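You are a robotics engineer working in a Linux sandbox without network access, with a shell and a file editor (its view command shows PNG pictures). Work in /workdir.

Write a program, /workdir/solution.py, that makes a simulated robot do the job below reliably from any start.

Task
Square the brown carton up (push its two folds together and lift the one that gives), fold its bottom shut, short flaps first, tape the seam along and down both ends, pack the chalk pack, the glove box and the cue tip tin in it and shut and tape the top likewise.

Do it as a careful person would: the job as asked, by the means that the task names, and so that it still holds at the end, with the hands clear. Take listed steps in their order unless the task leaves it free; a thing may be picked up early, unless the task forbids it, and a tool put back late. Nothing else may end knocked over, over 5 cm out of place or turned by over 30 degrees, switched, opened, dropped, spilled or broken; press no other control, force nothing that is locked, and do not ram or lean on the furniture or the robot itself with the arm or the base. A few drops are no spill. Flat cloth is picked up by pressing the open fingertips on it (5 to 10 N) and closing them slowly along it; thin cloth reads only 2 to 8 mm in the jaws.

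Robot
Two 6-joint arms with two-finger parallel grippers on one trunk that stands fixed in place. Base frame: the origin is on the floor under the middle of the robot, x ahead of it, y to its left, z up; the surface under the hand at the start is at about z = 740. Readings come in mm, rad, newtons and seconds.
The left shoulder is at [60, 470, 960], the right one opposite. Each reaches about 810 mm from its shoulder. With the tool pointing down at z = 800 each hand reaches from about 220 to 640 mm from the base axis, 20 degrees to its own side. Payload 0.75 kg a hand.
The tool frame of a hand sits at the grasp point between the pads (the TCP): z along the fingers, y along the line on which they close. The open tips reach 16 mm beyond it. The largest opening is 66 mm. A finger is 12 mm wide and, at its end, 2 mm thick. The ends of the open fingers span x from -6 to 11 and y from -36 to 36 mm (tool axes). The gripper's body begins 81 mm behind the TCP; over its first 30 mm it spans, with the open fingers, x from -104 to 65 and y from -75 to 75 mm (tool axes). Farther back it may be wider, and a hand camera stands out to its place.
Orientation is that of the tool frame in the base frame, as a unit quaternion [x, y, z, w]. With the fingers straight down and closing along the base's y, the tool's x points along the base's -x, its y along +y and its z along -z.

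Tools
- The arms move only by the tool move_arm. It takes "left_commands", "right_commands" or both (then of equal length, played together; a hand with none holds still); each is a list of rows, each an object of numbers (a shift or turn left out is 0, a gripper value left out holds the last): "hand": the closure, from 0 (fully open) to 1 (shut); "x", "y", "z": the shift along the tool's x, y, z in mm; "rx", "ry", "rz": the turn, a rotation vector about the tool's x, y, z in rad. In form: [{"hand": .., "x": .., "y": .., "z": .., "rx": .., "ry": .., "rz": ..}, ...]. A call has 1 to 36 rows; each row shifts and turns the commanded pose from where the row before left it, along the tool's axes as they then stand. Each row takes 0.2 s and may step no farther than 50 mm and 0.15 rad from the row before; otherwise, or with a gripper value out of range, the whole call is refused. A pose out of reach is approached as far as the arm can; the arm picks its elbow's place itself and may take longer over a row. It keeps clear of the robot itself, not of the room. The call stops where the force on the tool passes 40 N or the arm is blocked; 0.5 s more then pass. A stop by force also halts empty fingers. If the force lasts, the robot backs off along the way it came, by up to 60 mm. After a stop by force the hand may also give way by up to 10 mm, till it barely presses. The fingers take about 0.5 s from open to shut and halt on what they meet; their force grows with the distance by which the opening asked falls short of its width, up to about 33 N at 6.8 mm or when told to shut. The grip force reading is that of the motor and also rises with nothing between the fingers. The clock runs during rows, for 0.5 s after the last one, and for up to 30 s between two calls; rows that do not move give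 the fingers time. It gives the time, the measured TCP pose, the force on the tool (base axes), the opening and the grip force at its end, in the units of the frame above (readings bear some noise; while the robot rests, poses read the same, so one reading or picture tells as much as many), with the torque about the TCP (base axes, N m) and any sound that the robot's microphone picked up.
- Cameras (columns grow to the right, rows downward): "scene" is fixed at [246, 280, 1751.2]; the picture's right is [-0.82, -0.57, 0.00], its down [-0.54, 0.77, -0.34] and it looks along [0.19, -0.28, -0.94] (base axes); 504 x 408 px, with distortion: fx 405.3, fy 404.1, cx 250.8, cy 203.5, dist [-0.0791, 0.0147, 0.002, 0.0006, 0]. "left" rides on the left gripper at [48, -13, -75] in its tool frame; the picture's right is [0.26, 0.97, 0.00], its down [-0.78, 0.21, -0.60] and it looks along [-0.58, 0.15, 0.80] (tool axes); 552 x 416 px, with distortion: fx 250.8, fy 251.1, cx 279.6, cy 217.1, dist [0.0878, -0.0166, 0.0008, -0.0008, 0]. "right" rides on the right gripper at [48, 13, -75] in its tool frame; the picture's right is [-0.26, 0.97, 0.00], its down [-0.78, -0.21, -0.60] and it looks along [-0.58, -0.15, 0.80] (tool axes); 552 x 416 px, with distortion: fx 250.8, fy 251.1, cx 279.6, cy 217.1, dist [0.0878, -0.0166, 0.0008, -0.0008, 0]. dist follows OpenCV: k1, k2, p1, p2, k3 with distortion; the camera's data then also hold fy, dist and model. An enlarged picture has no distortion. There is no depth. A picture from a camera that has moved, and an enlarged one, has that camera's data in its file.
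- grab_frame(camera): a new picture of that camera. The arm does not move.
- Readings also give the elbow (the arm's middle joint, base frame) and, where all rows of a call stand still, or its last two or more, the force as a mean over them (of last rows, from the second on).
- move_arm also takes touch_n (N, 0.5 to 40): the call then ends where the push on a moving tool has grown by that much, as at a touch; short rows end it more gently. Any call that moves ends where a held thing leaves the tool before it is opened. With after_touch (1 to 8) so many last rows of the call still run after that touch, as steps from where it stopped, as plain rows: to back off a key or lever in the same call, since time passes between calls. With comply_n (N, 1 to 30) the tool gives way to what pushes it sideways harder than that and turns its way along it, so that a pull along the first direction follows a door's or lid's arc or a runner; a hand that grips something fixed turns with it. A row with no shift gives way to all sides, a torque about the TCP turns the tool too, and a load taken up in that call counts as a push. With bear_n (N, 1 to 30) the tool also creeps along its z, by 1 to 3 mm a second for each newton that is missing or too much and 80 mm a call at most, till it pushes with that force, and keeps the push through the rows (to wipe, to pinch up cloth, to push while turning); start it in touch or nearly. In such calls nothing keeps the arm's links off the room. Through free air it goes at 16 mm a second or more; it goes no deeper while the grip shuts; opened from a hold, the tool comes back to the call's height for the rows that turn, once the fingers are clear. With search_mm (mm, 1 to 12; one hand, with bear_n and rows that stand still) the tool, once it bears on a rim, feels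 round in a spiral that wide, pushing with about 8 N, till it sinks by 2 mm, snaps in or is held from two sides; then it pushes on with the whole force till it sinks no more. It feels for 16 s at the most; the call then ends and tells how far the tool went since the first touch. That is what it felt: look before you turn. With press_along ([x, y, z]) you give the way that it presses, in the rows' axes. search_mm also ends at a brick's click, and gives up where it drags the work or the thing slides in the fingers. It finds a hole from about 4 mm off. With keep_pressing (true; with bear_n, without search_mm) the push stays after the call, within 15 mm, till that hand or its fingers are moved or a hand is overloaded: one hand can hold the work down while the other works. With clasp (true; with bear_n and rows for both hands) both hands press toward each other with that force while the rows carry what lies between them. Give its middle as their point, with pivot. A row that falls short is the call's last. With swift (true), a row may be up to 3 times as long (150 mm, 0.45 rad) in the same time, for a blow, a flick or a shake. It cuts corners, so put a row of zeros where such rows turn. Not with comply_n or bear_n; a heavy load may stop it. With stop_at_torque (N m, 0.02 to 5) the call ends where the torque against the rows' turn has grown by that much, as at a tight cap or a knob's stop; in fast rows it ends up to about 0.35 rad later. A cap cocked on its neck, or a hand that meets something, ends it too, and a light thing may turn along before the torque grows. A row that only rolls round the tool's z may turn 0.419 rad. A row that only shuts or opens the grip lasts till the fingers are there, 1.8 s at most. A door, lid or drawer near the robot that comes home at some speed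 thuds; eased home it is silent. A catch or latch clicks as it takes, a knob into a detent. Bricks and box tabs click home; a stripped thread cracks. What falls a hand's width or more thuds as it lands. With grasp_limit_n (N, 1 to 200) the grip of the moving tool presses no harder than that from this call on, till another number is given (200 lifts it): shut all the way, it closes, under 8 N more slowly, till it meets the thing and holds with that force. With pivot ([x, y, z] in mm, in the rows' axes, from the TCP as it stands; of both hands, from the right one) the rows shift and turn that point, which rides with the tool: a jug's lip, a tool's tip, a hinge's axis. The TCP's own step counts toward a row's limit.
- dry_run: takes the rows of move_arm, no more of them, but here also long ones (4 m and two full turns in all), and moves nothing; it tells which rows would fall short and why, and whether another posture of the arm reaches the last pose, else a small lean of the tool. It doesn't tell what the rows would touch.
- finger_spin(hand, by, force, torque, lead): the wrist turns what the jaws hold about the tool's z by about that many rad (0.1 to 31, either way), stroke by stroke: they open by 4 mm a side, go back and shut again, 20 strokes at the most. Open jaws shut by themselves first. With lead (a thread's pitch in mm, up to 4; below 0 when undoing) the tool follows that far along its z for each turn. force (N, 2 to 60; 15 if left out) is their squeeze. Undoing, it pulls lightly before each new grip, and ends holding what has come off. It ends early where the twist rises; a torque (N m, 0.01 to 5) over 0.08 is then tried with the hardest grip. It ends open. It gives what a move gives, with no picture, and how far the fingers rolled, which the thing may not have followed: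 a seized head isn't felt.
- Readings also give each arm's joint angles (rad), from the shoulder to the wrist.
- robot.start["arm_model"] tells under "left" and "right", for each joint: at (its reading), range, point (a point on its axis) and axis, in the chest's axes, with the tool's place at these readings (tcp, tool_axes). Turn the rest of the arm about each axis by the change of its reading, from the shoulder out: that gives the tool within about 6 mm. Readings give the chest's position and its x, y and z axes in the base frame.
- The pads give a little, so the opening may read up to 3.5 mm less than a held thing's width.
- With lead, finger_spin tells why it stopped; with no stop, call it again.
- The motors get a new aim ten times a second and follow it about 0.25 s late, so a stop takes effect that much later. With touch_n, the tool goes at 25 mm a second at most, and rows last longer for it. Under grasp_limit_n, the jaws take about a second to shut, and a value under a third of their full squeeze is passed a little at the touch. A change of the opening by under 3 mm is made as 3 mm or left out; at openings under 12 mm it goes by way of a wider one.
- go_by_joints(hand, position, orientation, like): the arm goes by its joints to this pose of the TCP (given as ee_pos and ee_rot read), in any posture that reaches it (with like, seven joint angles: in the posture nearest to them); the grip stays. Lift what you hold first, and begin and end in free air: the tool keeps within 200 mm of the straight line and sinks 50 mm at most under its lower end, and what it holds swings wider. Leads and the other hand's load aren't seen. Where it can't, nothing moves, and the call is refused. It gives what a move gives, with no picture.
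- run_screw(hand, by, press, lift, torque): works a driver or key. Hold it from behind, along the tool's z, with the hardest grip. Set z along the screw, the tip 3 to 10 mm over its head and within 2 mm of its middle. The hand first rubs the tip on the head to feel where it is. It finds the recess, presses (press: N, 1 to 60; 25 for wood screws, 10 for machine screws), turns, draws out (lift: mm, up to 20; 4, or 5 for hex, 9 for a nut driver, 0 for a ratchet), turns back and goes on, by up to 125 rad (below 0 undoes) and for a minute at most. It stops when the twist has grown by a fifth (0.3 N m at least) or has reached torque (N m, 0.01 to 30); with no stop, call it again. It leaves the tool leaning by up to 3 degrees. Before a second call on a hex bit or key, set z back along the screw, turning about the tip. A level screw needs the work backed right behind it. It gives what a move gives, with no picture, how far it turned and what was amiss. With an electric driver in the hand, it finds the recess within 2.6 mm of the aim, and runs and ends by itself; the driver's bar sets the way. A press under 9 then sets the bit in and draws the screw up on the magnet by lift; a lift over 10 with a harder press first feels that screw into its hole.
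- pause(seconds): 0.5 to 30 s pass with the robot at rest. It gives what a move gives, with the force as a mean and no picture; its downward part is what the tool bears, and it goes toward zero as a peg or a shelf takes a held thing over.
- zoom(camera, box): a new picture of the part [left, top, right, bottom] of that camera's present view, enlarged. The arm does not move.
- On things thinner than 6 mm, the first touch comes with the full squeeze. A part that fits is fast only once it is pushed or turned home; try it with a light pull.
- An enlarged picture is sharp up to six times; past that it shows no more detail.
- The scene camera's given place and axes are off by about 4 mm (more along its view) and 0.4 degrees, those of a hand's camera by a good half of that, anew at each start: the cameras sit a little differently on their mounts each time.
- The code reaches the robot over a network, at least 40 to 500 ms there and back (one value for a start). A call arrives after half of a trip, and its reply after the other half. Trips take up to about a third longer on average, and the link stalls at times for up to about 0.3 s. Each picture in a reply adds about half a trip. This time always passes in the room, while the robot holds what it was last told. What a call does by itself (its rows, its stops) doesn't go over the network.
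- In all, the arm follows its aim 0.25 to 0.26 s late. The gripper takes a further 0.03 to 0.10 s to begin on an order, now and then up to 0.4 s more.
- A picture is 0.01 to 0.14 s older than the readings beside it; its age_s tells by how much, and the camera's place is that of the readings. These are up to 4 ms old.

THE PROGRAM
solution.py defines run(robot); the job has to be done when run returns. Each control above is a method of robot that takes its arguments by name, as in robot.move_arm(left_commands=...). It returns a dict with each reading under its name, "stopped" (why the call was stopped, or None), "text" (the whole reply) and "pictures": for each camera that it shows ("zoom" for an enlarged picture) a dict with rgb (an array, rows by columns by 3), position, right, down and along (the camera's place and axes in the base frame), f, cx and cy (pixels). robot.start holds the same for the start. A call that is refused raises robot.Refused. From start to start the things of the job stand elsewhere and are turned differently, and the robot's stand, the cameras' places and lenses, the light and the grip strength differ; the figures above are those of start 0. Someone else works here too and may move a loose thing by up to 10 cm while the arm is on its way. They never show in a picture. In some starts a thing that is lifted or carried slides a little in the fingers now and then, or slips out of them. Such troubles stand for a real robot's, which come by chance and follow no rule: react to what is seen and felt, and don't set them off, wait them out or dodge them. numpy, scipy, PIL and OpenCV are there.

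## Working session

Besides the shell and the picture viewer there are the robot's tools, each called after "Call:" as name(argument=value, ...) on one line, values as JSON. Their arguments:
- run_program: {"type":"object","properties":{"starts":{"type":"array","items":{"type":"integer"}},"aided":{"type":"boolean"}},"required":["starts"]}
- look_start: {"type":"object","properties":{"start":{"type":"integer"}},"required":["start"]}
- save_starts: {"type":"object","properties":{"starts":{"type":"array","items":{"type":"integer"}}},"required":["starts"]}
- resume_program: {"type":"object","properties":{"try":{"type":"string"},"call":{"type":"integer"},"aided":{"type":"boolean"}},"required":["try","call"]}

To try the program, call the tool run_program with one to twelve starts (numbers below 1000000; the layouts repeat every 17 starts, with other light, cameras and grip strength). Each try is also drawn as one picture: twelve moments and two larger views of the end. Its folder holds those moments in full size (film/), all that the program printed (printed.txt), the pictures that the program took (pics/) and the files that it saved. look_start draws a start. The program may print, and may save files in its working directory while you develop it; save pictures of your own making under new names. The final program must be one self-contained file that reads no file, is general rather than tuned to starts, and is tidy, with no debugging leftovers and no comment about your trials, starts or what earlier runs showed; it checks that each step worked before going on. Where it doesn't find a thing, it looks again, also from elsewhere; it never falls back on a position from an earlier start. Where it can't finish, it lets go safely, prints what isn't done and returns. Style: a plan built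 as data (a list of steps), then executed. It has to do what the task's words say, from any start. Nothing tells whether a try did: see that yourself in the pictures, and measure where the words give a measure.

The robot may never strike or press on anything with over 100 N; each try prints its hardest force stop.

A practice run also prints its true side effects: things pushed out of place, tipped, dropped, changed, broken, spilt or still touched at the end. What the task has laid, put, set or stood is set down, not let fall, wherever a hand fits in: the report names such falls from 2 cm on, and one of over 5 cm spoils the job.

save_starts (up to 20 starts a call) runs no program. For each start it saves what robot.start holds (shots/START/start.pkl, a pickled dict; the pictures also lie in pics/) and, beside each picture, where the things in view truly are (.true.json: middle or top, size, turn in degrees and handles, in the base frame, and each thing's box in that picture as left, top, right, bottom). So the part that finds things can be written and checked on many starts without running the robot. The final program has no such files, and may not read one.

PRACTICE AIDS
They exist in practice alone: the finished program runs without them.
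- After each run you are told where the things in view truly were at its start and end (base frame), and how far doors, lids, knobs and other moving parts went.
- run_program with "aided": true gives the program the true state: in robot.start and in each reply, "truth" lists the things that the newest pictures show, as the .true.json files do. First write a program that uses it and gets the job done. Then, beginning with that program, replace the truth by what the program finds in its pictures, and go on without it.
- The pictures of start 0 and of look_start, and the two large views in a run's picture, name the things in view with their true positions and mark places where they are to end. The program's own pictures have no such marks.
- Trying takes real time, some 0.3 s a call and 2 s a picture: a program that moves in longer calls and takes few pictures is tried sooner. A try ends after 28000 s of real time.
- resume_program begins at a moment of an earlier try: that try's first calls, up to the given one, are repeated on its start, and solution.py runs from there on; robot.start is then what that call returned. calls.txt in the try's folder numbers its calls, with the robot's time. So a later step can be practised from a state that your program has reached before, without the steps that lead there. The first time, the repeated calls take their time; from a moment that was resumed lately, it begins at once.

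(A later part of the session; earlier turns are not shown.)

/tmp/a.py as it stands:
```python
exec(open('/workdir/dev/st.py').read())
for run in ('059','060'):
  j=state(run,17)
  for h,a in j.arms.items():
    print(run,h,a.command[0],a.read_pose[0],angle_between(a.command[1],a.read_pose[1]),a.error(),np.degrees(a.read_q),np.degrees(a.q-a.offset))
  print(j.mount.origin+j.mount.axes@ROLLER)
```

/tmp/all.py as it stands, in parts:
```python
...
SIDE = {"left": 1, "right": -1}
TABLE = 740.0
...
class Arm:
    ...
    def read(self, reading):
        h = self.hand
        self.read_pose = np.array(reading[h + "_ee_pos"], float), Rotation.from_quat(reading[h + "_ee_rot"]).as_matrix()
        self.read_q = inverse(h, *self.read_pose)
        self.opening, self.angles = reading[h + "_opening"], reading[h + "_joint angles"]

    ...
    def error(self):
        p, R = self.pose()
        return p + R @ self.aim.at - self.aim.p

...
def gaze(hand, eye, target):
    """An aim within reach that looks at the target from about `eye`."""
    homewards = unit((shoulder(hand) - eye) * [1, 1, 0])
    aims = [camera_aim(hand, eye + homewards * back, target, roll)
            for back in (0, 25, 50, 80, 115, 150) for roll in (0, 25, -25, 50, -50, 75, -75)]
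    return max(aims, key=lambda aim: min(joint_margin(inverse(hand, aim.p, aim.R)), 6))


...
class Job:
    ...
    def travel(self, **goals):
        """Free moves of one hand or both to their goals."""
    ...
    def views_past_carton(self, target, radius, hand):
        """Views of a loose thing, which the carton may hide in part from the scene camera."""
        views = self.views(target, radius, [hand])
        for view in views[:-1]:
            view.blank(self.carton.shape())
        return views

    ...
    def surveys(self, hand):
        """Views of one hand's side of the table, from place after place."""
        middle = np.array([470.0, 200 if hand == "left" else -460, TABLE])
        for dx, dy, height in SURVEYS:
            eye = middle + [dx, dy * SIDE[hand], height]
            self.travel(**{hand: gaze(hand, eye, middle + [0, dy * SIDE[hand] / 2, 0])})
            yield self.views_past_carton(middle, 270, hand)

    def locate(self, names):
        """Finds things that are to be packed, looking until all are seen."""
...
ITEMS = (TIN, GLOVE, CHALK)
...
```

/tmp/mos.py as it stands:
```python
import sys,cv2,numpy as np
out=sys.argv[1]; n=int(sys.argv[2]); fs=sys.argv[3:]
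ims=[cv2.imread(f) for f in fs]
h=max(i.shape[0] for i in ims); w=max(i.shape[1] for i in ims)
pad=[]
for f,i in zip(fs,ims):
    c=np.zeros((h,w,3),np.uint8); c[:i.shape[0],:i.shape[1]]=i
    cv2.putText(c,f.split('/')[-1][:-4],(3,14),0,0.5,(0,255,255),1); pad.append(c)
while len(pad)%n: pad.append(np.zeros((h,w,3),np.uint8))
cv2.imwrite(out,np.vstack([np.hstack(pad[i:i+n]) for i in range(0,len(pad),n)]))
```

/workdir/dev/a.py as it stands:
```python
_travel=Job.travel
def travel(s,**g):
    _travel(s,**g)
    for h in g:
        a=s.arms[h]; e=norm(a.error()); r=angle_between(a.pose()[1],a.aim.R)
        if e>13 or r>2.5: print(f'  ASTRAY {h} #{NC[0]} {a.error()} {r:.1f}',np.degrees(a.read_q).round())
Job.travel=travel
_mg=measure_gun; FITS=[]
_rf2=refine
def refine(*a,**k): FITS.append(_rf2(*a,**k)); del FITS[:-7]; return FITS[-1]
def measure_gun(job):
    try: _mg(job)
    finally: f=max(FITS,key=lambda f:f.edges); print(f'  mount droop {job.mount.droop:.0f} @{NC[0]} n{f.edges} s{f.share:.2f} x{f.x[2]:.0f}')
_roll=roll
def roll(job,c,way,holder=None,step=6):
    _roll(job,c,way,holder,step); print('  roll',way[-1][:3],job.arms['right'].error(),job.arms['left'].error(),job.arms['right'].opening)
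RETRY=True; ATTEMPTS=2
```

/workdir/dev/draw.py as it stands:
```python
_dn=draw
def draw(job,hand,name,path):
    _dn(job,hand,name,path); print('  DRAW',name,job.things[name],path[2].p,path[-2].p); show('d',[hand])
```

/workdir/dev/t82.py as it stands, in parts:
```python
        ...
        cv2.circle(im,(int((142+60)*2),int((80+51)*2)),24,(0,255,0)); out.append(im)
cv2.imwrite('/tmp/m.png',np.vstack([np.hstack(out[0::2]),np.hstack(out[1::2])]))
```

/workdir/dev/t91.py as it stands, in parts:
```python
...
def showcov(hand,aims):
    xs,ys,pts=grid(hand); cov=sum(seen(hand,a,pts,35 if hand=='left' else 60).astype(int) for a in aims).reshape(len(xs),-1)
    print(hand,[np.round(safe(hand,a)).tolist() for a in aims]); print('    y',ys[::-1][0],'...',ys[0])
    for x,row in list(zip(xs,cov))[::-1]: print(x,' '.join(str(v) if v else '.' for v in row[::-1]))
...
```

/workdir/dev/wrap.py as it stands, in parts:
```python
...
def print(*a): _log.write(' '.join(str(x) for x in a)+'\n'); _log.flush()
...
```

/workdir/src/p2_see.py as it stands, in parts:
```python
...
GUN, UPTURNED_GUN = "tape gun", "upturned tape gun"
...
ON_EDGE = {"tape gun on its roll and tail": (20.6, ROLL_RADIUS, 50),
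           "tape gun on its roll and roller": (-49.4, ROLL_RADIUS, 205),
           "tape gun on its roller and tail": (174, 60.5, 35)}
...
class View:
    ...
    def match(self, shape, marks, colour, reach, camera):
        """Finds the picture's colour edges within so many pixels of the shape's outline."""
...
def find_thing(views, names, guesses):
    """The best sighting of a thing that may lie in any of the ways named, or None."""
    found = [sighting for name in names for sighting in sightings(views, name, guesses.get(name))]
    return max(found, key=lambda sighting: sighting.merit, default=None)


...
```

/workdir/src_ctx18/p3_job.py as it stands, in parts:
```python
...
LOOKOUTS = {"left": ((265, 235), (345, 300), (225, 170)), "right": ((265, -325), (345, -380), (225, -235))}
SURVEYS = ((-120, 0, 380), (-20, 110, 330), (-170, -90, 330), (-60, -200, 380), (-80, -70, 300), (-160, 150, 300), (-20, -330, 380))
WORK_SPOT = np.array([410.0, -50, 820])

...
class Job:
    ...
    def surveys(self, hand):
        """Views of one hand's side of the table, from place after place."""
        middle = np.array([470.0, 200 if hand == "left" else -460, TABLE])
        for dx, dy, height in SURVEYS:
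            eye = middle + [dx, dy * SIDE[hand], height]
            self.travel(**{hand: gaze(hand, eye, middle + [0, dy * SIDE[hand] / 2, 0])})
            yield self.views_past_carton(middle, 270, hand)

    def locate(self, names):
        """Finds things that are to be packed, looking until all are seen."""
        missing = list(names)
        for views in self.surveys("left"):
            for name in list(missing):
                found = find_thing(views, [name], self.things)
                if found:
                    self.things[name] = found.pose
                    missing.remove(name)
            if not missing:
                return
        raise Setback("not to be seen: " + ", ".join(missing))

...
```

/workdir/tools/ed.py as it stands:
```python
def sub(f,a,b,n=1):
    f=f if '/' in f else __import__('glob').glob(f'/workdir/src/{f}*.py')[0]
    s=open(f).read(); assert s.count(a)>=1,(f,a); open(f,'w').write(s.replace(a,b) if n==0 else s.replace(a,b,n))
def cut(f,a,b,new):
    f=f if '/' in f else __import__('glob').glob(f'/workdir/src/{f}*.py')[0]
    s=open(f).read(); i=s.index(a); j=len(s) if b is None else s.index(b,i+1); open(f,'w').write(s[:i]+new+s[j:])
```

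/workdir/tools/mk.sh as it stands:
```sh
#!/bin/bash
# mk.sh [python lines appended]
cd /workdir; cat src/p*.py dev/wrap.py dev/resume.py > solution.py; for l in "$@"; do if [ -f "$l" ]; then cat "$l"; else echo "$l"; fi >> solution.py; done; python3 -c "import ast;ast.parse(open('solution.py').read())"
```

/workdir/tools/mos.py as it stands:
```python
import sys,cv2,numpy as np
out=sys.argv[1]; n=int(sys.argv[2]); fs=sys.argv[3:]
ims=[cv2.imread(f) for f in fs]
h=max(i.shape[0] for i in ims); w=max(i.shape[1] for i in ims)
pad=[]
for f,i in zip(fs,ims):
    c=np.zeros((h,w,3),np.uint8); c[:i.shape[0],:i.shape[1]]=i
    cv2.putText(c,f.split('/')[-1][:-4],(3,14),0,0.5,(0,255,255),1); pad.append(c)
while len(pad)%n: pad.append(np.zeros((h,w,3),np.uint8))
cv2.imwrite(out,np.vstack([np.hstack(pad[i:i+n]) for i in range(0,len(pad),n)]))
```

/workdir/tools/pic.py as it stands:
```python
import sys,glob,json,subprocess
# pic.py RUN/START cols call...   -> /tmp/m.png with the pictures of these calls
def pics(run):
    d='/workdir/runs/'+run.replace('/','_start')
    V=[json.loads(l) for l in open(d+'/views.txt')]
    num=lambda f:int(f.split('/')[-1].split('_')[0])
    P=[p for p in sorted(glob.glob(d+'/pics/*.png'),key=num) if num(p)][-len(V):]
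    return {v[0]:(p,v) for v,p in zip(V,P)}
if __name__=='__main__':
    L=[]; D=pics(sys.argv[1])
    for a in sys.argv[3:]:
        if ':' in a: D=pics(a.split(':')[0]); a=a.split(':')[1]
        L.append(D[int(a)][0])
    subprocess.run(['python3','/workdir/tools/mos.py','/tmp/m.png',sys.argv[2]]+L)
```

```bash
cd /workdir; python3 - <<'E'
exec(open('tools/ed.py').read())
cut('p3','SURVEYS = ','WORK_SPOT','''# A camera's place, its height over the table and the spot that it looks at; together they cover the hand's side of the table.
SURVEYS = {
    "left": ((350, 200, 380, 470, 200), (450, 310, 330, 470, 255), (280, 260, 380, 280, 260), (400, 340, 380, 400, 460),
             (310, 350, 300, 470, 275), (460, 260, 380, 400, 320), (400, 420, 380, 340, 480), (460, 100, 380, 460, 100),
             (300, 110, 330, 470, 155)),
    "right": ((350, -460, 380, 470, -460), (450, -570, 330, 470, -515), (300, -370, 330, 470, -415), (340, -260, 380, 340, -380),
              (340, -660, 380, 340, -540), (460, -500, 330, 400, -620), (460, -420, 380, 460, -300), (280, -260, 380, 340, -200),
              (450, -130, 380, 470, -295)),
}
''')
cut('p3','''        middle = np.array([470.0, 200 if hand''','    def locate(self','''        for x, y, height, *spot in SURVEYS[hand]:
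            target = np.array([*spot, TABLE])
            self.travel(**{hand: gaze(hand, np.array([x, y, TABLE + height]), target)})
            yield self.views_past_carton(target, 270, hand)

''')
E
cat > dev/t93.py <<'E'
import sys; __name__='x'
exec(open('/workdir/dev/t91.py').read())
for hand in SIDE: showcov(hand,[gaze(hand,np.array([x,y,TABLE+h]),np.array([*s,TABLE])) for x,y,h,*s in SURVEYS[hand]])
E
python3 dev/t93.py | cut -c1-260 | awk 'NR%2==1 || /left|right/'; ls runs/116_start117/film; ls runs/116_start117/pics | sort -n | tail -30 | grep png | tr '\n' ' '; cat dev/t80.py | head -30
```

```text
left [[26.0, 186.0, 1021.0], [26.0, 134.0, 964.0], [22.0, 178.0, 1013.0], [12.0, 176.0, 1013.0], [55.0, 128.0, 956.0], [11.0, 208.0, 1006.0], [11.0, 110.0, 1014.0], [26.0, 196.0, 1016.0], [27.0, 139.0, 972.0]]
750 1 . 1 1 1 1 1 1 1 1 1 1 2 3 2 2 2 2 1 1 2 2 2 2 1 1
700 2 3 3 2 2 2 2 2 2 2 2 2 3 4 3 4 4 5 5 4 4 4 4 3 3 3
650 2 3 3 3 2 3 3 3 5 4 4 3 4 5 5 5 4 4 6 5 5 5 4 4 4 4
600 2 2 3 4 5 6 5 5 5 5 4 4 4 5 5 3 4 6 6 6 6 6 6 5 3 3
550 1 2 4 4 6 7 7 7 6 5 5 7 7 4 4 4 6 6 6 6 6 6 5 5 4 3
500 1 1 2 5 6 6 8 8 7 7 7 5 4 4 4 6 6 6 6 5 4 4 4 4 4 4
450 1 2 3 3 4 4 5 7 6 7 5 5 5 5 6 7 6 5 5 5 4 4 3 3 3 3
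400 1 3 3 3 3 4 4 4 4 2 4 4 4 7 6 5 5 5 4 4 3 3 3 3 3 3
350 2 2 2 3 3 4 4 4 3 3 2 2 4 4 6 5 5 5 4 4 3 3 3 3 3 3
300 2 2 2 2 3 4 4 4 4 2 2 3 4 4 3 3 2 5 5 5 6 6 4 3 3 3
250 1 1 1 1 2 2 2 2 2 2 2 3 3 2 3 3 2 1 1 1 2 4 3 2 2 2
right [[38.0, 192.0, 1027.0], [23.0, 114.0, 960.0], [52.0, 144.0, 979.0], [10.0, 177.0, 1012.0], [12.0, 171.0, 1006.0], [14.0, 102.0, 963.0], [15.0, 136.0, 1012.0], [33.0, 187.0, 1022.0], [14.0, 183.0, 1025.0]]
    y -125 ... -750
725 . 1 1 1 1 1 1 1 1 2 2 1 1 1 1 1 2 2 2 2 2 2 1 1 1 1
675 1 1 2 3 3 3 4 4 4 4 5 5 4 3 3 4 3 4 3 3 3 2 2 2 2 2
625 2 2 2 2 2 3 3 4 4 4 4 6 5 5 4 3 3 3 3 3 2 2 2 2 2 2
575 3 2 2 2 2 2 2 4 4 4 5 5 4 5 5 4 4 2 3 2 2 2 2 2 2 1
525 3 3 2 2 2 3 3 3 3 5 5 5 4 5 5 6 5 3 2 2 3 3 3 3 1 2
475 1 2 3 4 3 3 3 4 4 4 5 5 6 5 4 5 5 4 4 4 4 4 3 3 3 1
425 1 1 1 2 4 4 5 4 5 6 6 6 6 4 3 4 4 6 6 6 5 4 4 4 3 1
375 1 1 1 3 3 4 5 5 6 5 4 3 2 2 2 3 3 3 3 3 2 1 1 1 1 1
325 1 1 2 2 2 2 2 3 3 2 2 2 2 3 2 2 2 2 3 3 3 2 2 1 1 1
275 1 1 2 1 1 1 2 2 3 3 3 3 3 3 3 2 2 2 2 2 1 2 2 2 2 2
00_0s.png
01_23s.png
02_70s.png
03_94s.png
04_128s.png
05_182s.png
06_267s.png
07_388s.png
08_539s.png
09_635s.png
10_751s.png
11_848s.png
485_zoom.png 486_right.png 495_right.png 498_zoom.png 499_left.png 523_zoom.png 524_right.png 527_zoom.png 528_left.png 529_right.png 531_zoom.png 532_left.png 533_right.png 535_zoom.png 536_right.png __name__='x'
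exec(open('/workdir/dev/t70.py').read())
def tab(c,V,s):
    spots=np.array([c.point(s*(LENGTH/2+BOARD),0,c.crease-d) for d in range(6,90,1)])
    m=show_tape(V,spots,s*c.axes[0],c.axes[1])
    k=np.argmax(np.cumsum(m*2-1)); return 6+k
for run in sys.argv[1:]:
    print(run,' | '.join(f'{st}: near {tab(c,[v for n,v in V[:3]],-1)} far {tab(c,[v for n,v in V[:3]],1)}' for st,c,V in inspections(run)))
```

```bash
cd /workdir; cat > tools/ends.py <<'E'
# ends.py RUN -> /tmp/m.png : last pair of left/right inspection pictures of each start
import sys,glob,cv2,numpy as np
ims=[]
for d in sorted(glob.glob(f'/workdir/runs/{sys.argv[1]}_start*'),key=lambda d:int(d.split('start')[-1])):
    if len(sys.argv)>2 and d.split('start')[-1] not in sys.argv[2:]: continue
    P=sorted(glob.glob(d+'/pics/*.png'),key=lambda f:int(f.split('/')[-1].split('_')[0]))
    i=max(k for k in range(len(P)-1) if P[k].endswith('left.png') and P[k+1].endswith('right.png'))
    for f in P[i:i+2]:
        im=cv2.resize(cv2.imread(f),(368,277),interpolation=cv2.INTER_AREA); im=np.clip(im*1.25,0,255).astype(np.uint8)
        cv2.putText(im,d.split('start')[-1]+' '+f.split('/')[-1][:-4],(3,14),0,0.5,(0,255,255),1); ims.append(im)
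while len(ims)%6: ims.append(np.zeros_like(ims[0]))
cv2.imwrite('/tmp/m.png',np.vstack([np.hstack(ims[i:i+6]) for i in range(0,len(ims),6)]))
E
python3 tools/ends.py 116
```

```text
(no output)
```

View /tmp/m.png

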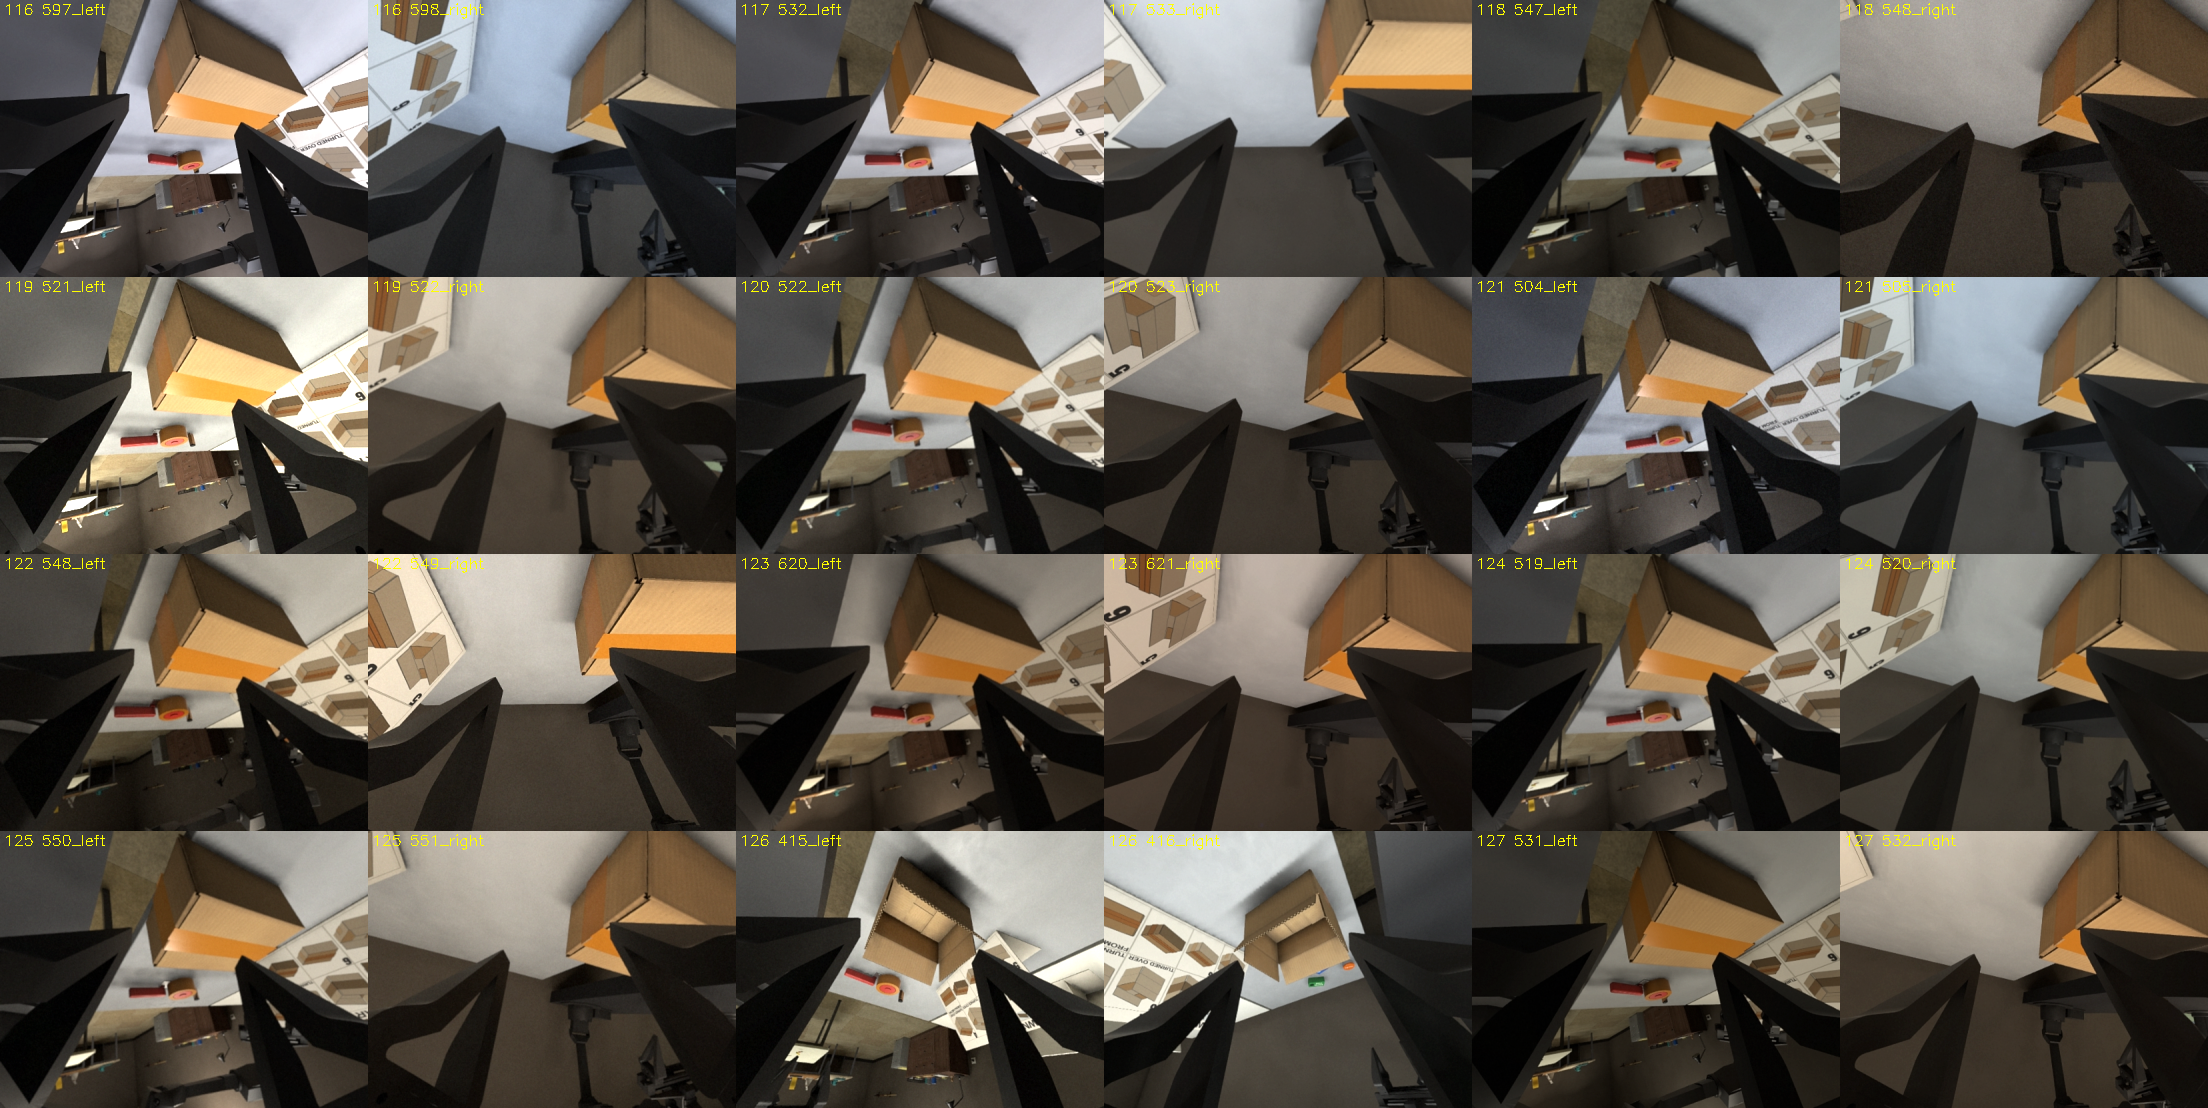

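```bash
cd /workdir; python3 tools/mos.py /tmp/m.png 3 runs/116_start116/pics/597_left.png runs/116_start116/pics/596_zoom.png runs/116_start120/pics/522_left.png; cat > dev/allsurv.py <<'E'
_co3=carry_out
def carry_out(job,step):
    if step.title in("clear the work area","fold the bottom's short flaps","tape the bottom","pack the chalk pack"):
        for hand in SIDE:
            for k,views in enumerate(job.surveys(hand)):
                print(' survey',hand,k,job.arms[hand].error())
                for names in ([[n] for n in ITEMS] if hand=='left' else [[GUN,UPTURNED_GUN,*ON_EDGE]]): find_thing(views,names,job.things)
    return _co3(job,step)
E
tools/mk.sh dev/a.py dev/draw.py dev/allsurv.py "ATTEMPTS=3" "LAST=13"
```

```text
(no output)
```

View /tmp/m.png

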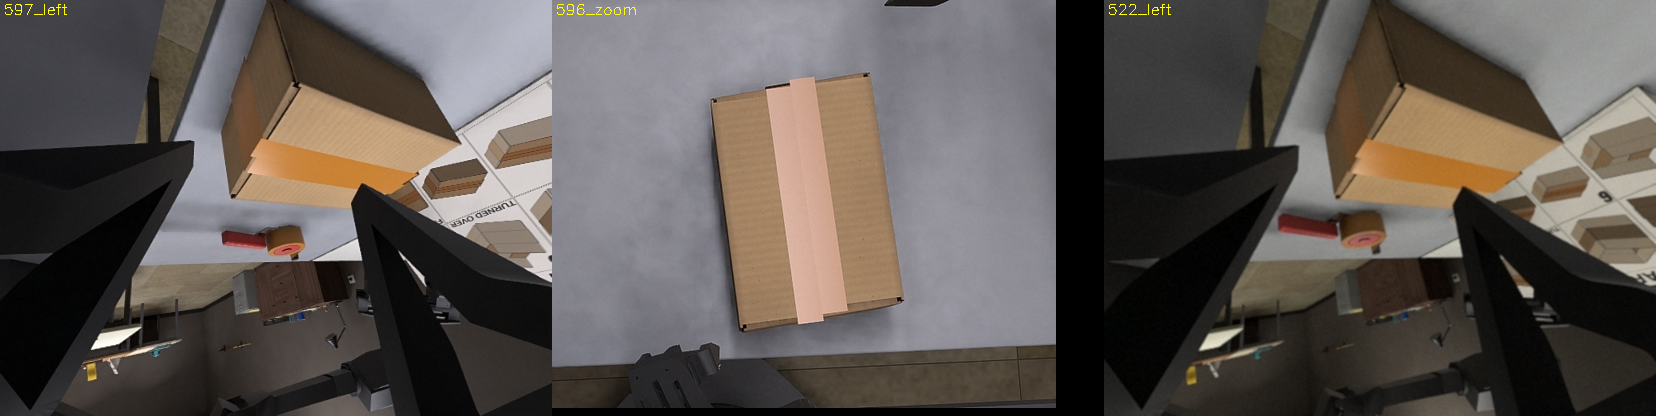

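Call:
run_program(starts=[126,116], aided=true)

```text
start 126: the program ran to its end; ended at 1146 s after 602 calls; force stops 0; side effects: none; picture: runs/117_start126/film.png
truly, at the start (base frame, mm): brown carton middle [344.0, -6.0, 742.0], turned -88.0 degrees; chalk pack middle [432.0, 296.0, 753.0], turned -161.0 degrees; brown carton inside top [300.0, -8.0, 818.0], turned -88.0 degrees; glove box middle [658.0, 180.0, 756.0], turned 106.0 degrees; cue tip tin middle [549.0, -10.0, 752.0], turned -177.0 degrees; brown carton back wall middle [350.0, -156.0, 751.0], turned to 178.0 degrees (shut 90.0, open 0.0); brown carton back bottom flap middle [261.0, -159.0, 751.0], turned to 0.0 degrees (shut 90.0, open 0.0); brown carton back top flap middle [439.0, -152.0, 751.0], turned to 0.0 degrees (shut 90.0, open 0.0); brown carton left wall middle [343.0, 29.0, 748.0], turned to 2.0 degrees (shut 90.0, open 0.0); brown carton front bottom flap middle [256.0, -9.0, 742.0], turned to 0.0 degrees (shut 90.0, open 0.0); brown carton front top flap middle [433.0, -3.0, 742.0], turned to 0.0 degrees (shut 90.0, open 0.0); brown carton left bottom flap middle [258.0, 26.0, 748.0], turned to 0.0 degrees (shut 90.0, open 0.0); brown carton left top flap middle [428.0, 32.0, 748.0], turned to 0.0 degrees (shut 90.0, open 0.0); red tape gun middle [437.0, -422.0, 769.0], turned 0.0 degrees
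truly, at the end (base frame, mm): brown carton middle [407.0, -94.0, 792.0], turned -180.0 degrees; chalk pack middle [322.0, -37.0, 760.0], turned 89.0 degrees; brown carton inside top [406.0, -18.0, 748.0], turned -180.0 degrees; glove box middle [375.0, -38.0, 762.0], turned 95.0 degrees; cue tip tin middle [453.0, -52.0, 759.0], turned 139.0 degrees; brown carton back top flap middle [400.0, 75.0, 878.0], turned to -24.9 degrees (shut 90.0, open 0.0); brown carton right top flap middle [291.0, -18.0, 877.0], turned to 0.0 degrees (shut 90.0, open 0.0); brown carton front top flap middle [407.0, -110.0, 878.0], turned to -24.0 degrees (shut 90.0, open 0.0); brown carton left top flap middle [515.0, -17.0, 877.0], turned to -0.0 degrees (shut 90.0, open 0.0); brown carton back wall middle [400.0, 59.0, 792.0], turned to 92.5 degrees (shut 90.0, open 0.0); brown carton right wall middle [291.0, -18.0, 792.0], turned to 87.5 degrees (shut 90.0, open 0.0); brown carton left wall middle [515.0, -17.0, 792.0], turned to 87.5 degrees (shut 90.0, open 0.0); brown carton back bottom flap middle [400.0, 21.0, 742.0], turned to 90.0 degrees (shut 90.0, open 0.0); brown carton right bottom flap middle [330.0, -16.0, 746.0], turned to 89.8 degrees (shut 90.0, open 0.0); brown carton front bottom flap middle [407.0, -56.0, 742.0], turned to 90.1 degrees (shut 90.0, open 0.0); brown carton left bottom flap middle [477.0, -19.0, 746.0], turned to 89.8 degrees (shut 90.0, open 0.0)
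truly, parts that move: brown carton back wall turns from 90 (shut) to 0 (open) degrees: 178 at the start, 45 to 178 on the way, 92.5 at the end; brown carton back bottom flap turns from 90 (shut) to 0 (open) degrees: 0 at the start, 0 to 90.3 on the way, 90 at the end; brown carton back top flap turns from 90 (shut) to 0 (open) degrees: 0 at the start, -47.5 to 3.7 on the way, -24.9 at the end; brown carton left wall turns from 90 (shut) to 0 (open) degrees: 2 at the start, 2 to 135 on the way, 87.5 at the end; brown carton front bottom flap turns from 90 (shut) to 0 (open) degrees: 0 at the start, -1.6 to 90.3 on the way, 90.1 at the end; brown carton front top flap turns from 90 (shut) to 0 (open) degrees: 0 at the start, -46.3 to 4.8 on the way, -24 at the end; brown carton left bottom flap turns from 90 (shut) to 0 (open) degrees: 0 at the start, 0 to 150 on the way, 89.8 at the end; brown carton left top flap turns from 90 (shut) to 0 (open) degrees: 0 at the start, 0 to 0 on the way, -0 at the end

start 116: the program ran to its end; ended at 1181 s after 656 calls; force stops 0; side effects: none; picture: runs/117_start116/film.png
truly, at the start (base frame, mm): brown carton middle [352.0, -79.0, 742.0], turned -67.0 degrees; chalk pack middle [353.0, 232.0, 753.0], turned -168.0 degrees; brown carton inside top [310.0, -96.0, 818.0], turned -67.0 degrees; glove box middle [481.0, 130.0, 756.0], turned 114.0 degrees; cue tip tin middle [527.0, -5.0, 752.0], turned 6.0 degrees; brown carton left wall middle [338.0, -47.0, 748.0], turned to 2.0 degrees (shut 90.0, open 0.0); brown carton left bottom flap middle [260.0, -79.0, 748.0], turned to 0.0 degrees (shut 90.0, open 0.0); brown carton front bottom flap middle [269.0, -113.0, 742.0], turned to 0.0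 degrees (shut 90.0, open 0.0); brown carton back wall middle [409.0, -218.0, 751.0], turned to 178.0 degrees (shut 90.0, open 0.0); brown carton left top flap middle [416.0, -14.0, 748.0], turned to 0.0 degrees (shut 90.0, open 0.0); brown carton front top flap middle [434.0, -45.0, 742.0], turned to 0.0 degrees (shut 90.0, open 0.0); brown carton back bottom flap middle [327.0, -252.0, 751.0], turned to 0.0 degrees (shut 90.0, open 0.0); brown carton back top flap middle [491.0, -183.0, 751.0], turned to 0.0 degrees (shut 90.0, open 0.0)
truly, at the end (base frame, mm): brown carton middle [406.0, -95.0, 792.0], turned 179.0 degrees; chalk pack middle [320.0, -39.0, 760.0], turned 92.0 degrees; brown carton inside top [407.0, -19.0, 748.0], turned 179.0 degrees; glove box middle [376.0, -34.0, 762.0], turned 90.0 degrees; cue tip tin middle [451.0, -52.0, 759.0], turned -53.0 degrees; brown carton back top flap middle [402.0, 76.0, 877.0], turned to -27.2 degrees (shut 90.0, open 0.0); brown carton right top flap middle [292.0, -17.0, 877.0], turned to 0.0 degrees (shut 90.0, open 0.0); brown carton front top flap middle [406.0, -114.0, 876.0], turned to -29.3 degrees (shut 90.0, open 0.0); brown carton left top flap middle [516.0, -20.0, 877.0], turned to -0.0 degrees (shut 90.0, open 0.0); brown carton back wall middle [402.0, 58.0, 792.0], turned to 92.6 degrees (shut 90.0, open 0.0); brown carton right wall middle [292.0, -17.0, 792.0], turned to 87.4 degrees (shut 90.0, open 0.0); brown carton left wall middle [516.0, -20.0, 792.0], turned to 87.4 degrees (shut 90.0, open 0.0); brown carton back bottom flap middle [401.0, 20.0, 742.0], turned to 90.0 degrees (shut 90.0, open 0.0); brown carton right bottom flap middle [330.0, -16.0, 746.0], turned to 89.8 degrees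 (shut 90.0, open 0.0); brown carton front bottom flap middle [407.0, -57.0, 742.0], turned to 90.1 degrees (shut 90.0, open 0.0); brown carton left bottom flap middle [478.0, -21.0, 746.0], turned to 89.8 degrees (shut 90.0, open 0.0)
truly, parts that move: brown carton left wall turns from 90 (shut) to 0 (open) degrees: 2 at the start, 2 to 135 on the way, 87.4 at the end; brown carton left bottom flap turns from 90 (shut) to 0 (open) degrees: 0 at the start, 0 to 149.5 on the way, 89.8 at the end; brown carton front bottom flap turns from 90 (shut) to 0 (open) degrees: 0 at the start, -2.5 to 90.3 on the way, 90.1 at the end; brown carton back wall turns from 90 (shut) to 0 (open) degrees: 178 at the start, 45 to 178 on the way, 92.6 at the end; brown carton left top flap turns from 90 (shut) to 0 (open) degrees: 0 at the start, 0 to 0 on the way, -0 at the end; brown carton front top flap turns from 90 (shut) to 0 (open) degrees: 0 at the start, -54.5 to 4.3 on the way, -29.3 at the end; brown carton back bottom flap turns from 90 (shut) to 0 (open) degrees: 0 at the start, -1.5 to 90.3 on the way, 90 at the end; brown carton back top flap turns from 90 (shut) to 0 (open) degrees: 0 at the start, -51.5 to 4.6 on the way, -27.2 at the end
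```

```bash
cd /workdir; python3 - <<'E'
import re,numpy as np,collections
for run in ('117_start126','117_start116'):
    cur=None; D=collections.defaultdict(list)
    for l in open(f'runs/{run}/log.txt'):
        if 'Setback' in l or 'ASTRAY' in l or 'SOUND' in l and 'thud' in l or 'STOP' in l: print(run,l.strip()[:200])
        m=re.match(r' survey (\w+) (\d)',l)
        if m: cur=(m[1],int(m[2])); n=3 if m[1]=='left' else 1; continue
        m=re.match(r'\s+([a-z ]+) #(\d+) (None|\[.*?\]) (\S+).* err (None|\[(.*?)\])',l)
        if cur and m:
            D[cur].append('-' if m[3]=='None' else '?' if m[5]=='None' else f"{np.hypot(*[float(v) for v in m[6].split()][:2]):.0f}"+('' if cur[0]=='left' else '/'+m[4]+('' if m[1]=='tape gun' else '!')))
            n-=1
            if not n: cur=None
    for k,v in D.items(): print(run,k,' '.join(v))
E
```

```text
117_start126 ('left', 0) 10 10 6 - 6 7 - 6 7 - 6 6
117_start126 ('left', 1) 10 9 7 - 7 7 - 7 7 - 7 7
117_start126 ('left', 2) - - 6 5 8 7 5 8 7 5 8 7
117_start126 ('left', 3) 14 9 7 9 9 7 10 9 7 9 9
117_start126 ('left', 4) 11 10 8 - 8 8 6 9 8 - 9 8
117_start126 ('left', 5) - 10 7 5 7 7 5 7 7 5 7 7
117_start126 ('left', 6) 13 9 7 10 9 7 10 9 7 10 7
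117_start126 ('left', 7) 9 7 5 - 5 - 5 - 6
117_start126 ('left', 8) 10 8 5 - 6 5 - 5 5 - 6 5
117_start126 ('right', 0) 8/m2208 8/m2198 8/m2231 7/m2474
117_start126 ('right', 1) 6/m1957 6/m1954 6/m1968 8/m2095
117_start126 ('right', 2) 5/m2191 5/m2185 5/m2126 6/m2129
117_start126 ('right', 3) 6/m1981 6/m1940 6/m1946 7/m1470
117_start126 ('right', 4) 6/m1955 7/m1877 6/m1881 7/m2064
117_start126 ('right', 5) 7/m1557 8/m1491 7/m1566 9/m1522
117_start126 ('right', 6) 6/m1899 6/m1935 5/m1915 6/m2050
117_start126 ('right', 7) 6/m1022 6/m985 6/m982 6/m1484
117_start126 ('right', 8) 8/m2713 7/m2698 8/m2796 9/m2636
117_start116 Setback while trying to learn how the arms and cameras are misread: the right camera saw too little of the carton
117_start116 ('left', 0) 3 2 3 2 3 3 2 2 3 2 2 3
117_start116 ('left', 1) 5 5 5 2 3 4 3 3 5 2 3 5
117_start116 ('left', 2) 3 2 2 0 1 2 0 1 2 0 1 2
117_start116 ('left', 3) - 4 2 - 4 2 - 4 2 - 4
117_start116 ('left', 4) 4 3 3 1 2 3 1 2 3 1 2 3
117_start116 ('left', 5) 3 3 4 3 3 4 3 3 4 2 3 4
117_start116 ('left', 6) - 3 3 1 3 3 1 3 3 1 3
117_start116 ('left', 7) 3 3 4 - 3 4 - 3 3 - 3 4
117_start116 ('left', 8) 3 2 3 3 2 3 4 2 3 4 2 3
117_start116 ('right', 0) 1/m2272 1/m2274 1/m2230 1/m2268
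117_start116 ('right', 1) 2/m2380 2/m2339 2/m2402 2/m2345
117_start116 ('right', 2) 1/m1252 1/m1262 2/m1325 1/m1254
117_start116 ('right', 3) 1/m457 1/m430 1/m466 1/m409
117_start116 ('right', 4) 1/m1847 2/m1792 1/m1929 1/m1853
117_start116 ('right', 5) 1/m1699 1/m1706 1/m1769 2/m1540
117_start116 ('right', 6) 1/m2476 2/m2518 1/m2457 1/m2274
117_start116 ('right', 7) 1/m990 2/m877 2/m910 1/m779
117_start116 ('right', 8) 4/m1184 3/m1160 3/m1204 2/m1302
```

```bash
cd /workdir; head -12 runs/117_start116/log.txt | cut -c1-220; grep -h "trims" runs/1[01][0-9]_*/log.txt | awk '{print $2}' | sort -n | uniq -c | tr '\n' ';'; grep -l "too little" runs/*/log.txt runs/*/printed.txt; python3 - <<'E'
import json
V=[json.loads(l) for l in open('/workdir/runs/117_start116/views.txt')]
print([(v[0],v[1][0]) for v in V[:85]])
E
```

```text
== 0 learn how the arms and cameras are misread t=0 #0
  carton #6 [354.  -76.   22.4   2.    0.    0.    0.    0. ] n404 s0.99 d2.5  err [ 2.   3.  -0.6]  bW=178
Setback while trying to learn how the arms and cameras are misread: the right camera saw too little of the carton
  carton #85 [353.7 -75.9  22.4   2.    0.    0.    0.    0. ] n403 s0.99 d2.5  err [ 1.7  3.1 -0.6]  bW=178
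  carton #162 [353.9 -76.   22.4   2.    0.    0.    0.    0. ] n405 s0.99 d2.5  err [ 1.9  3.  -0.6]  bW=178 lW=2 rW=2
  trims 37 res 0.24 err [-3.3  0.4 -0.3] [ 0.8  0.  -0.4 -2.1  1.9  0.4] [-0.   0.1 -0.3  0.5  1.3 -0.8]
== 1 clear the work area t=286 #162
 survey left 0 [-0.7 -1.2  2.2]
  cue tip tin #165 [524.9  -7.3  -0. ] m152 err [-2.1 -2.3 -0. ] 
  glove box #165 [479.1 128.5 -65.5] m314 err [-1.9 -1.5  0.5] 
  chalk pack #165 [350.2 231.5  12.6] m529 err [-2.8 -0.5  0.6] 
 survey left 1 [1.  2.4 0.1]
      2 35;      2 36;     39 37;runs/117_start116/log.txt
runs/116_start116/printed.txt
[(4, 's'), (5, 's'), (6, 's'), (8, 'l'), (10, 'l'), (12, 'l'), (14, 'l'), (16, 'l'), (18, 'l'), (20, 'l'), (22, 'l'), (25, 'l'), (27, 'l'), (29, 'l'), (31, 'l'), (33, 'l'), (35, 'l'), (37, 'l'), (39, 'l'), (41, 'l'), (43, 'l'), (46, 'r'), (48, 'r'), (50, 'r'), (52, 'r'), (54, 'r'), (56, 'r'), (58, 'r'), (60, 'r'), (62, 'r'), (64, 'r'), (66, 'r'), (68, 'r'), (70, 'r'), (72, 'r'), (74, 'r'), (76, 'r'), (78, 'r'), (80, 'r'), (83, 's'), (84, 's'), (85, 's'), (87, 'l'), (89, 'l'), (91, 'l'), (93, 'l'), (95, 'l'), (97, 'l'), (99, 'l'), (101, 'l'), (103, 'l'), (105, 'l'), (107, 'l'), (109, 'l'), (111, 'l'), (113, 'l'), (115, 'l'), (117, 'l'), (119, 'l'), (121, 'l'), (124, 'r'), (126, 'r'), (128, 'r'), (130, 'r'), (132, 'r'), (134, 'r'), (136, 'r'), (138, 'r'), (140, 'r'), (142, 'r'), (144, 'r'), (146, 'r'), (148, 'r'), (150, 'r'), (152, 'r'), (154, 'r'), (156, 'r'), (159, 'r'), (161, 's'), (162, 's'), (164, 's'), (165, 'l'), (167, 's'), (168, 'l'), (170, 's')]
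```

```bash
cd /workdir; python3 - <<'E'
exec(open('dev/off.py').read())
V=[json.loads(l) for l in open('/workdir/runs/117_start116/views.txt')]
print([(v[0],np.round(v[2]).tolist()) for v in V if v[1]=='right'][:40:2]); print([(v[0],np.round(v[2]).tolist()) for v in V if v[1]=='right'][-1])
E
python3 tools/pic.py 117/116 4 46 48 50 52 54 56 58 60
```

```text
[(46, [152.0, 159.0, 166.0]), (50, [146.0, 153.0, 159.0]), (54, [146.0, 153.0, 159.0]), (58, [115.0, 119.0, 117.0]), (62, [129.0, 129.0, 131.0]), (66, [129.0, 129.0, 131.0]), (70, [129.0, 129.0, 130.0]), (74, [129.0, 129.0, 131.0]), (78, [133.0, 137.0, 143.0]), (124, [133.0, 137.0, 143.0]), (128, [133.0, 139.0, 146.0]), (132, [133.0, 139.0, 146.0]), (136, [133.0, 139.0, 146.0]), (140, [133.0, 137.0, 143.0]), (144, [133.0, 139.0, 146.0]), (148, [133.0, 139.0, 146.0]), (152, [133.0, 137.0, 143.0]), (156, [133.0, 137.0, 143.0]), (192, [133.0, 137.0, 143.0]), (198, [133.0, 137.0, 143.0])]
(650, [134.0, 141.0, 147.0])
```

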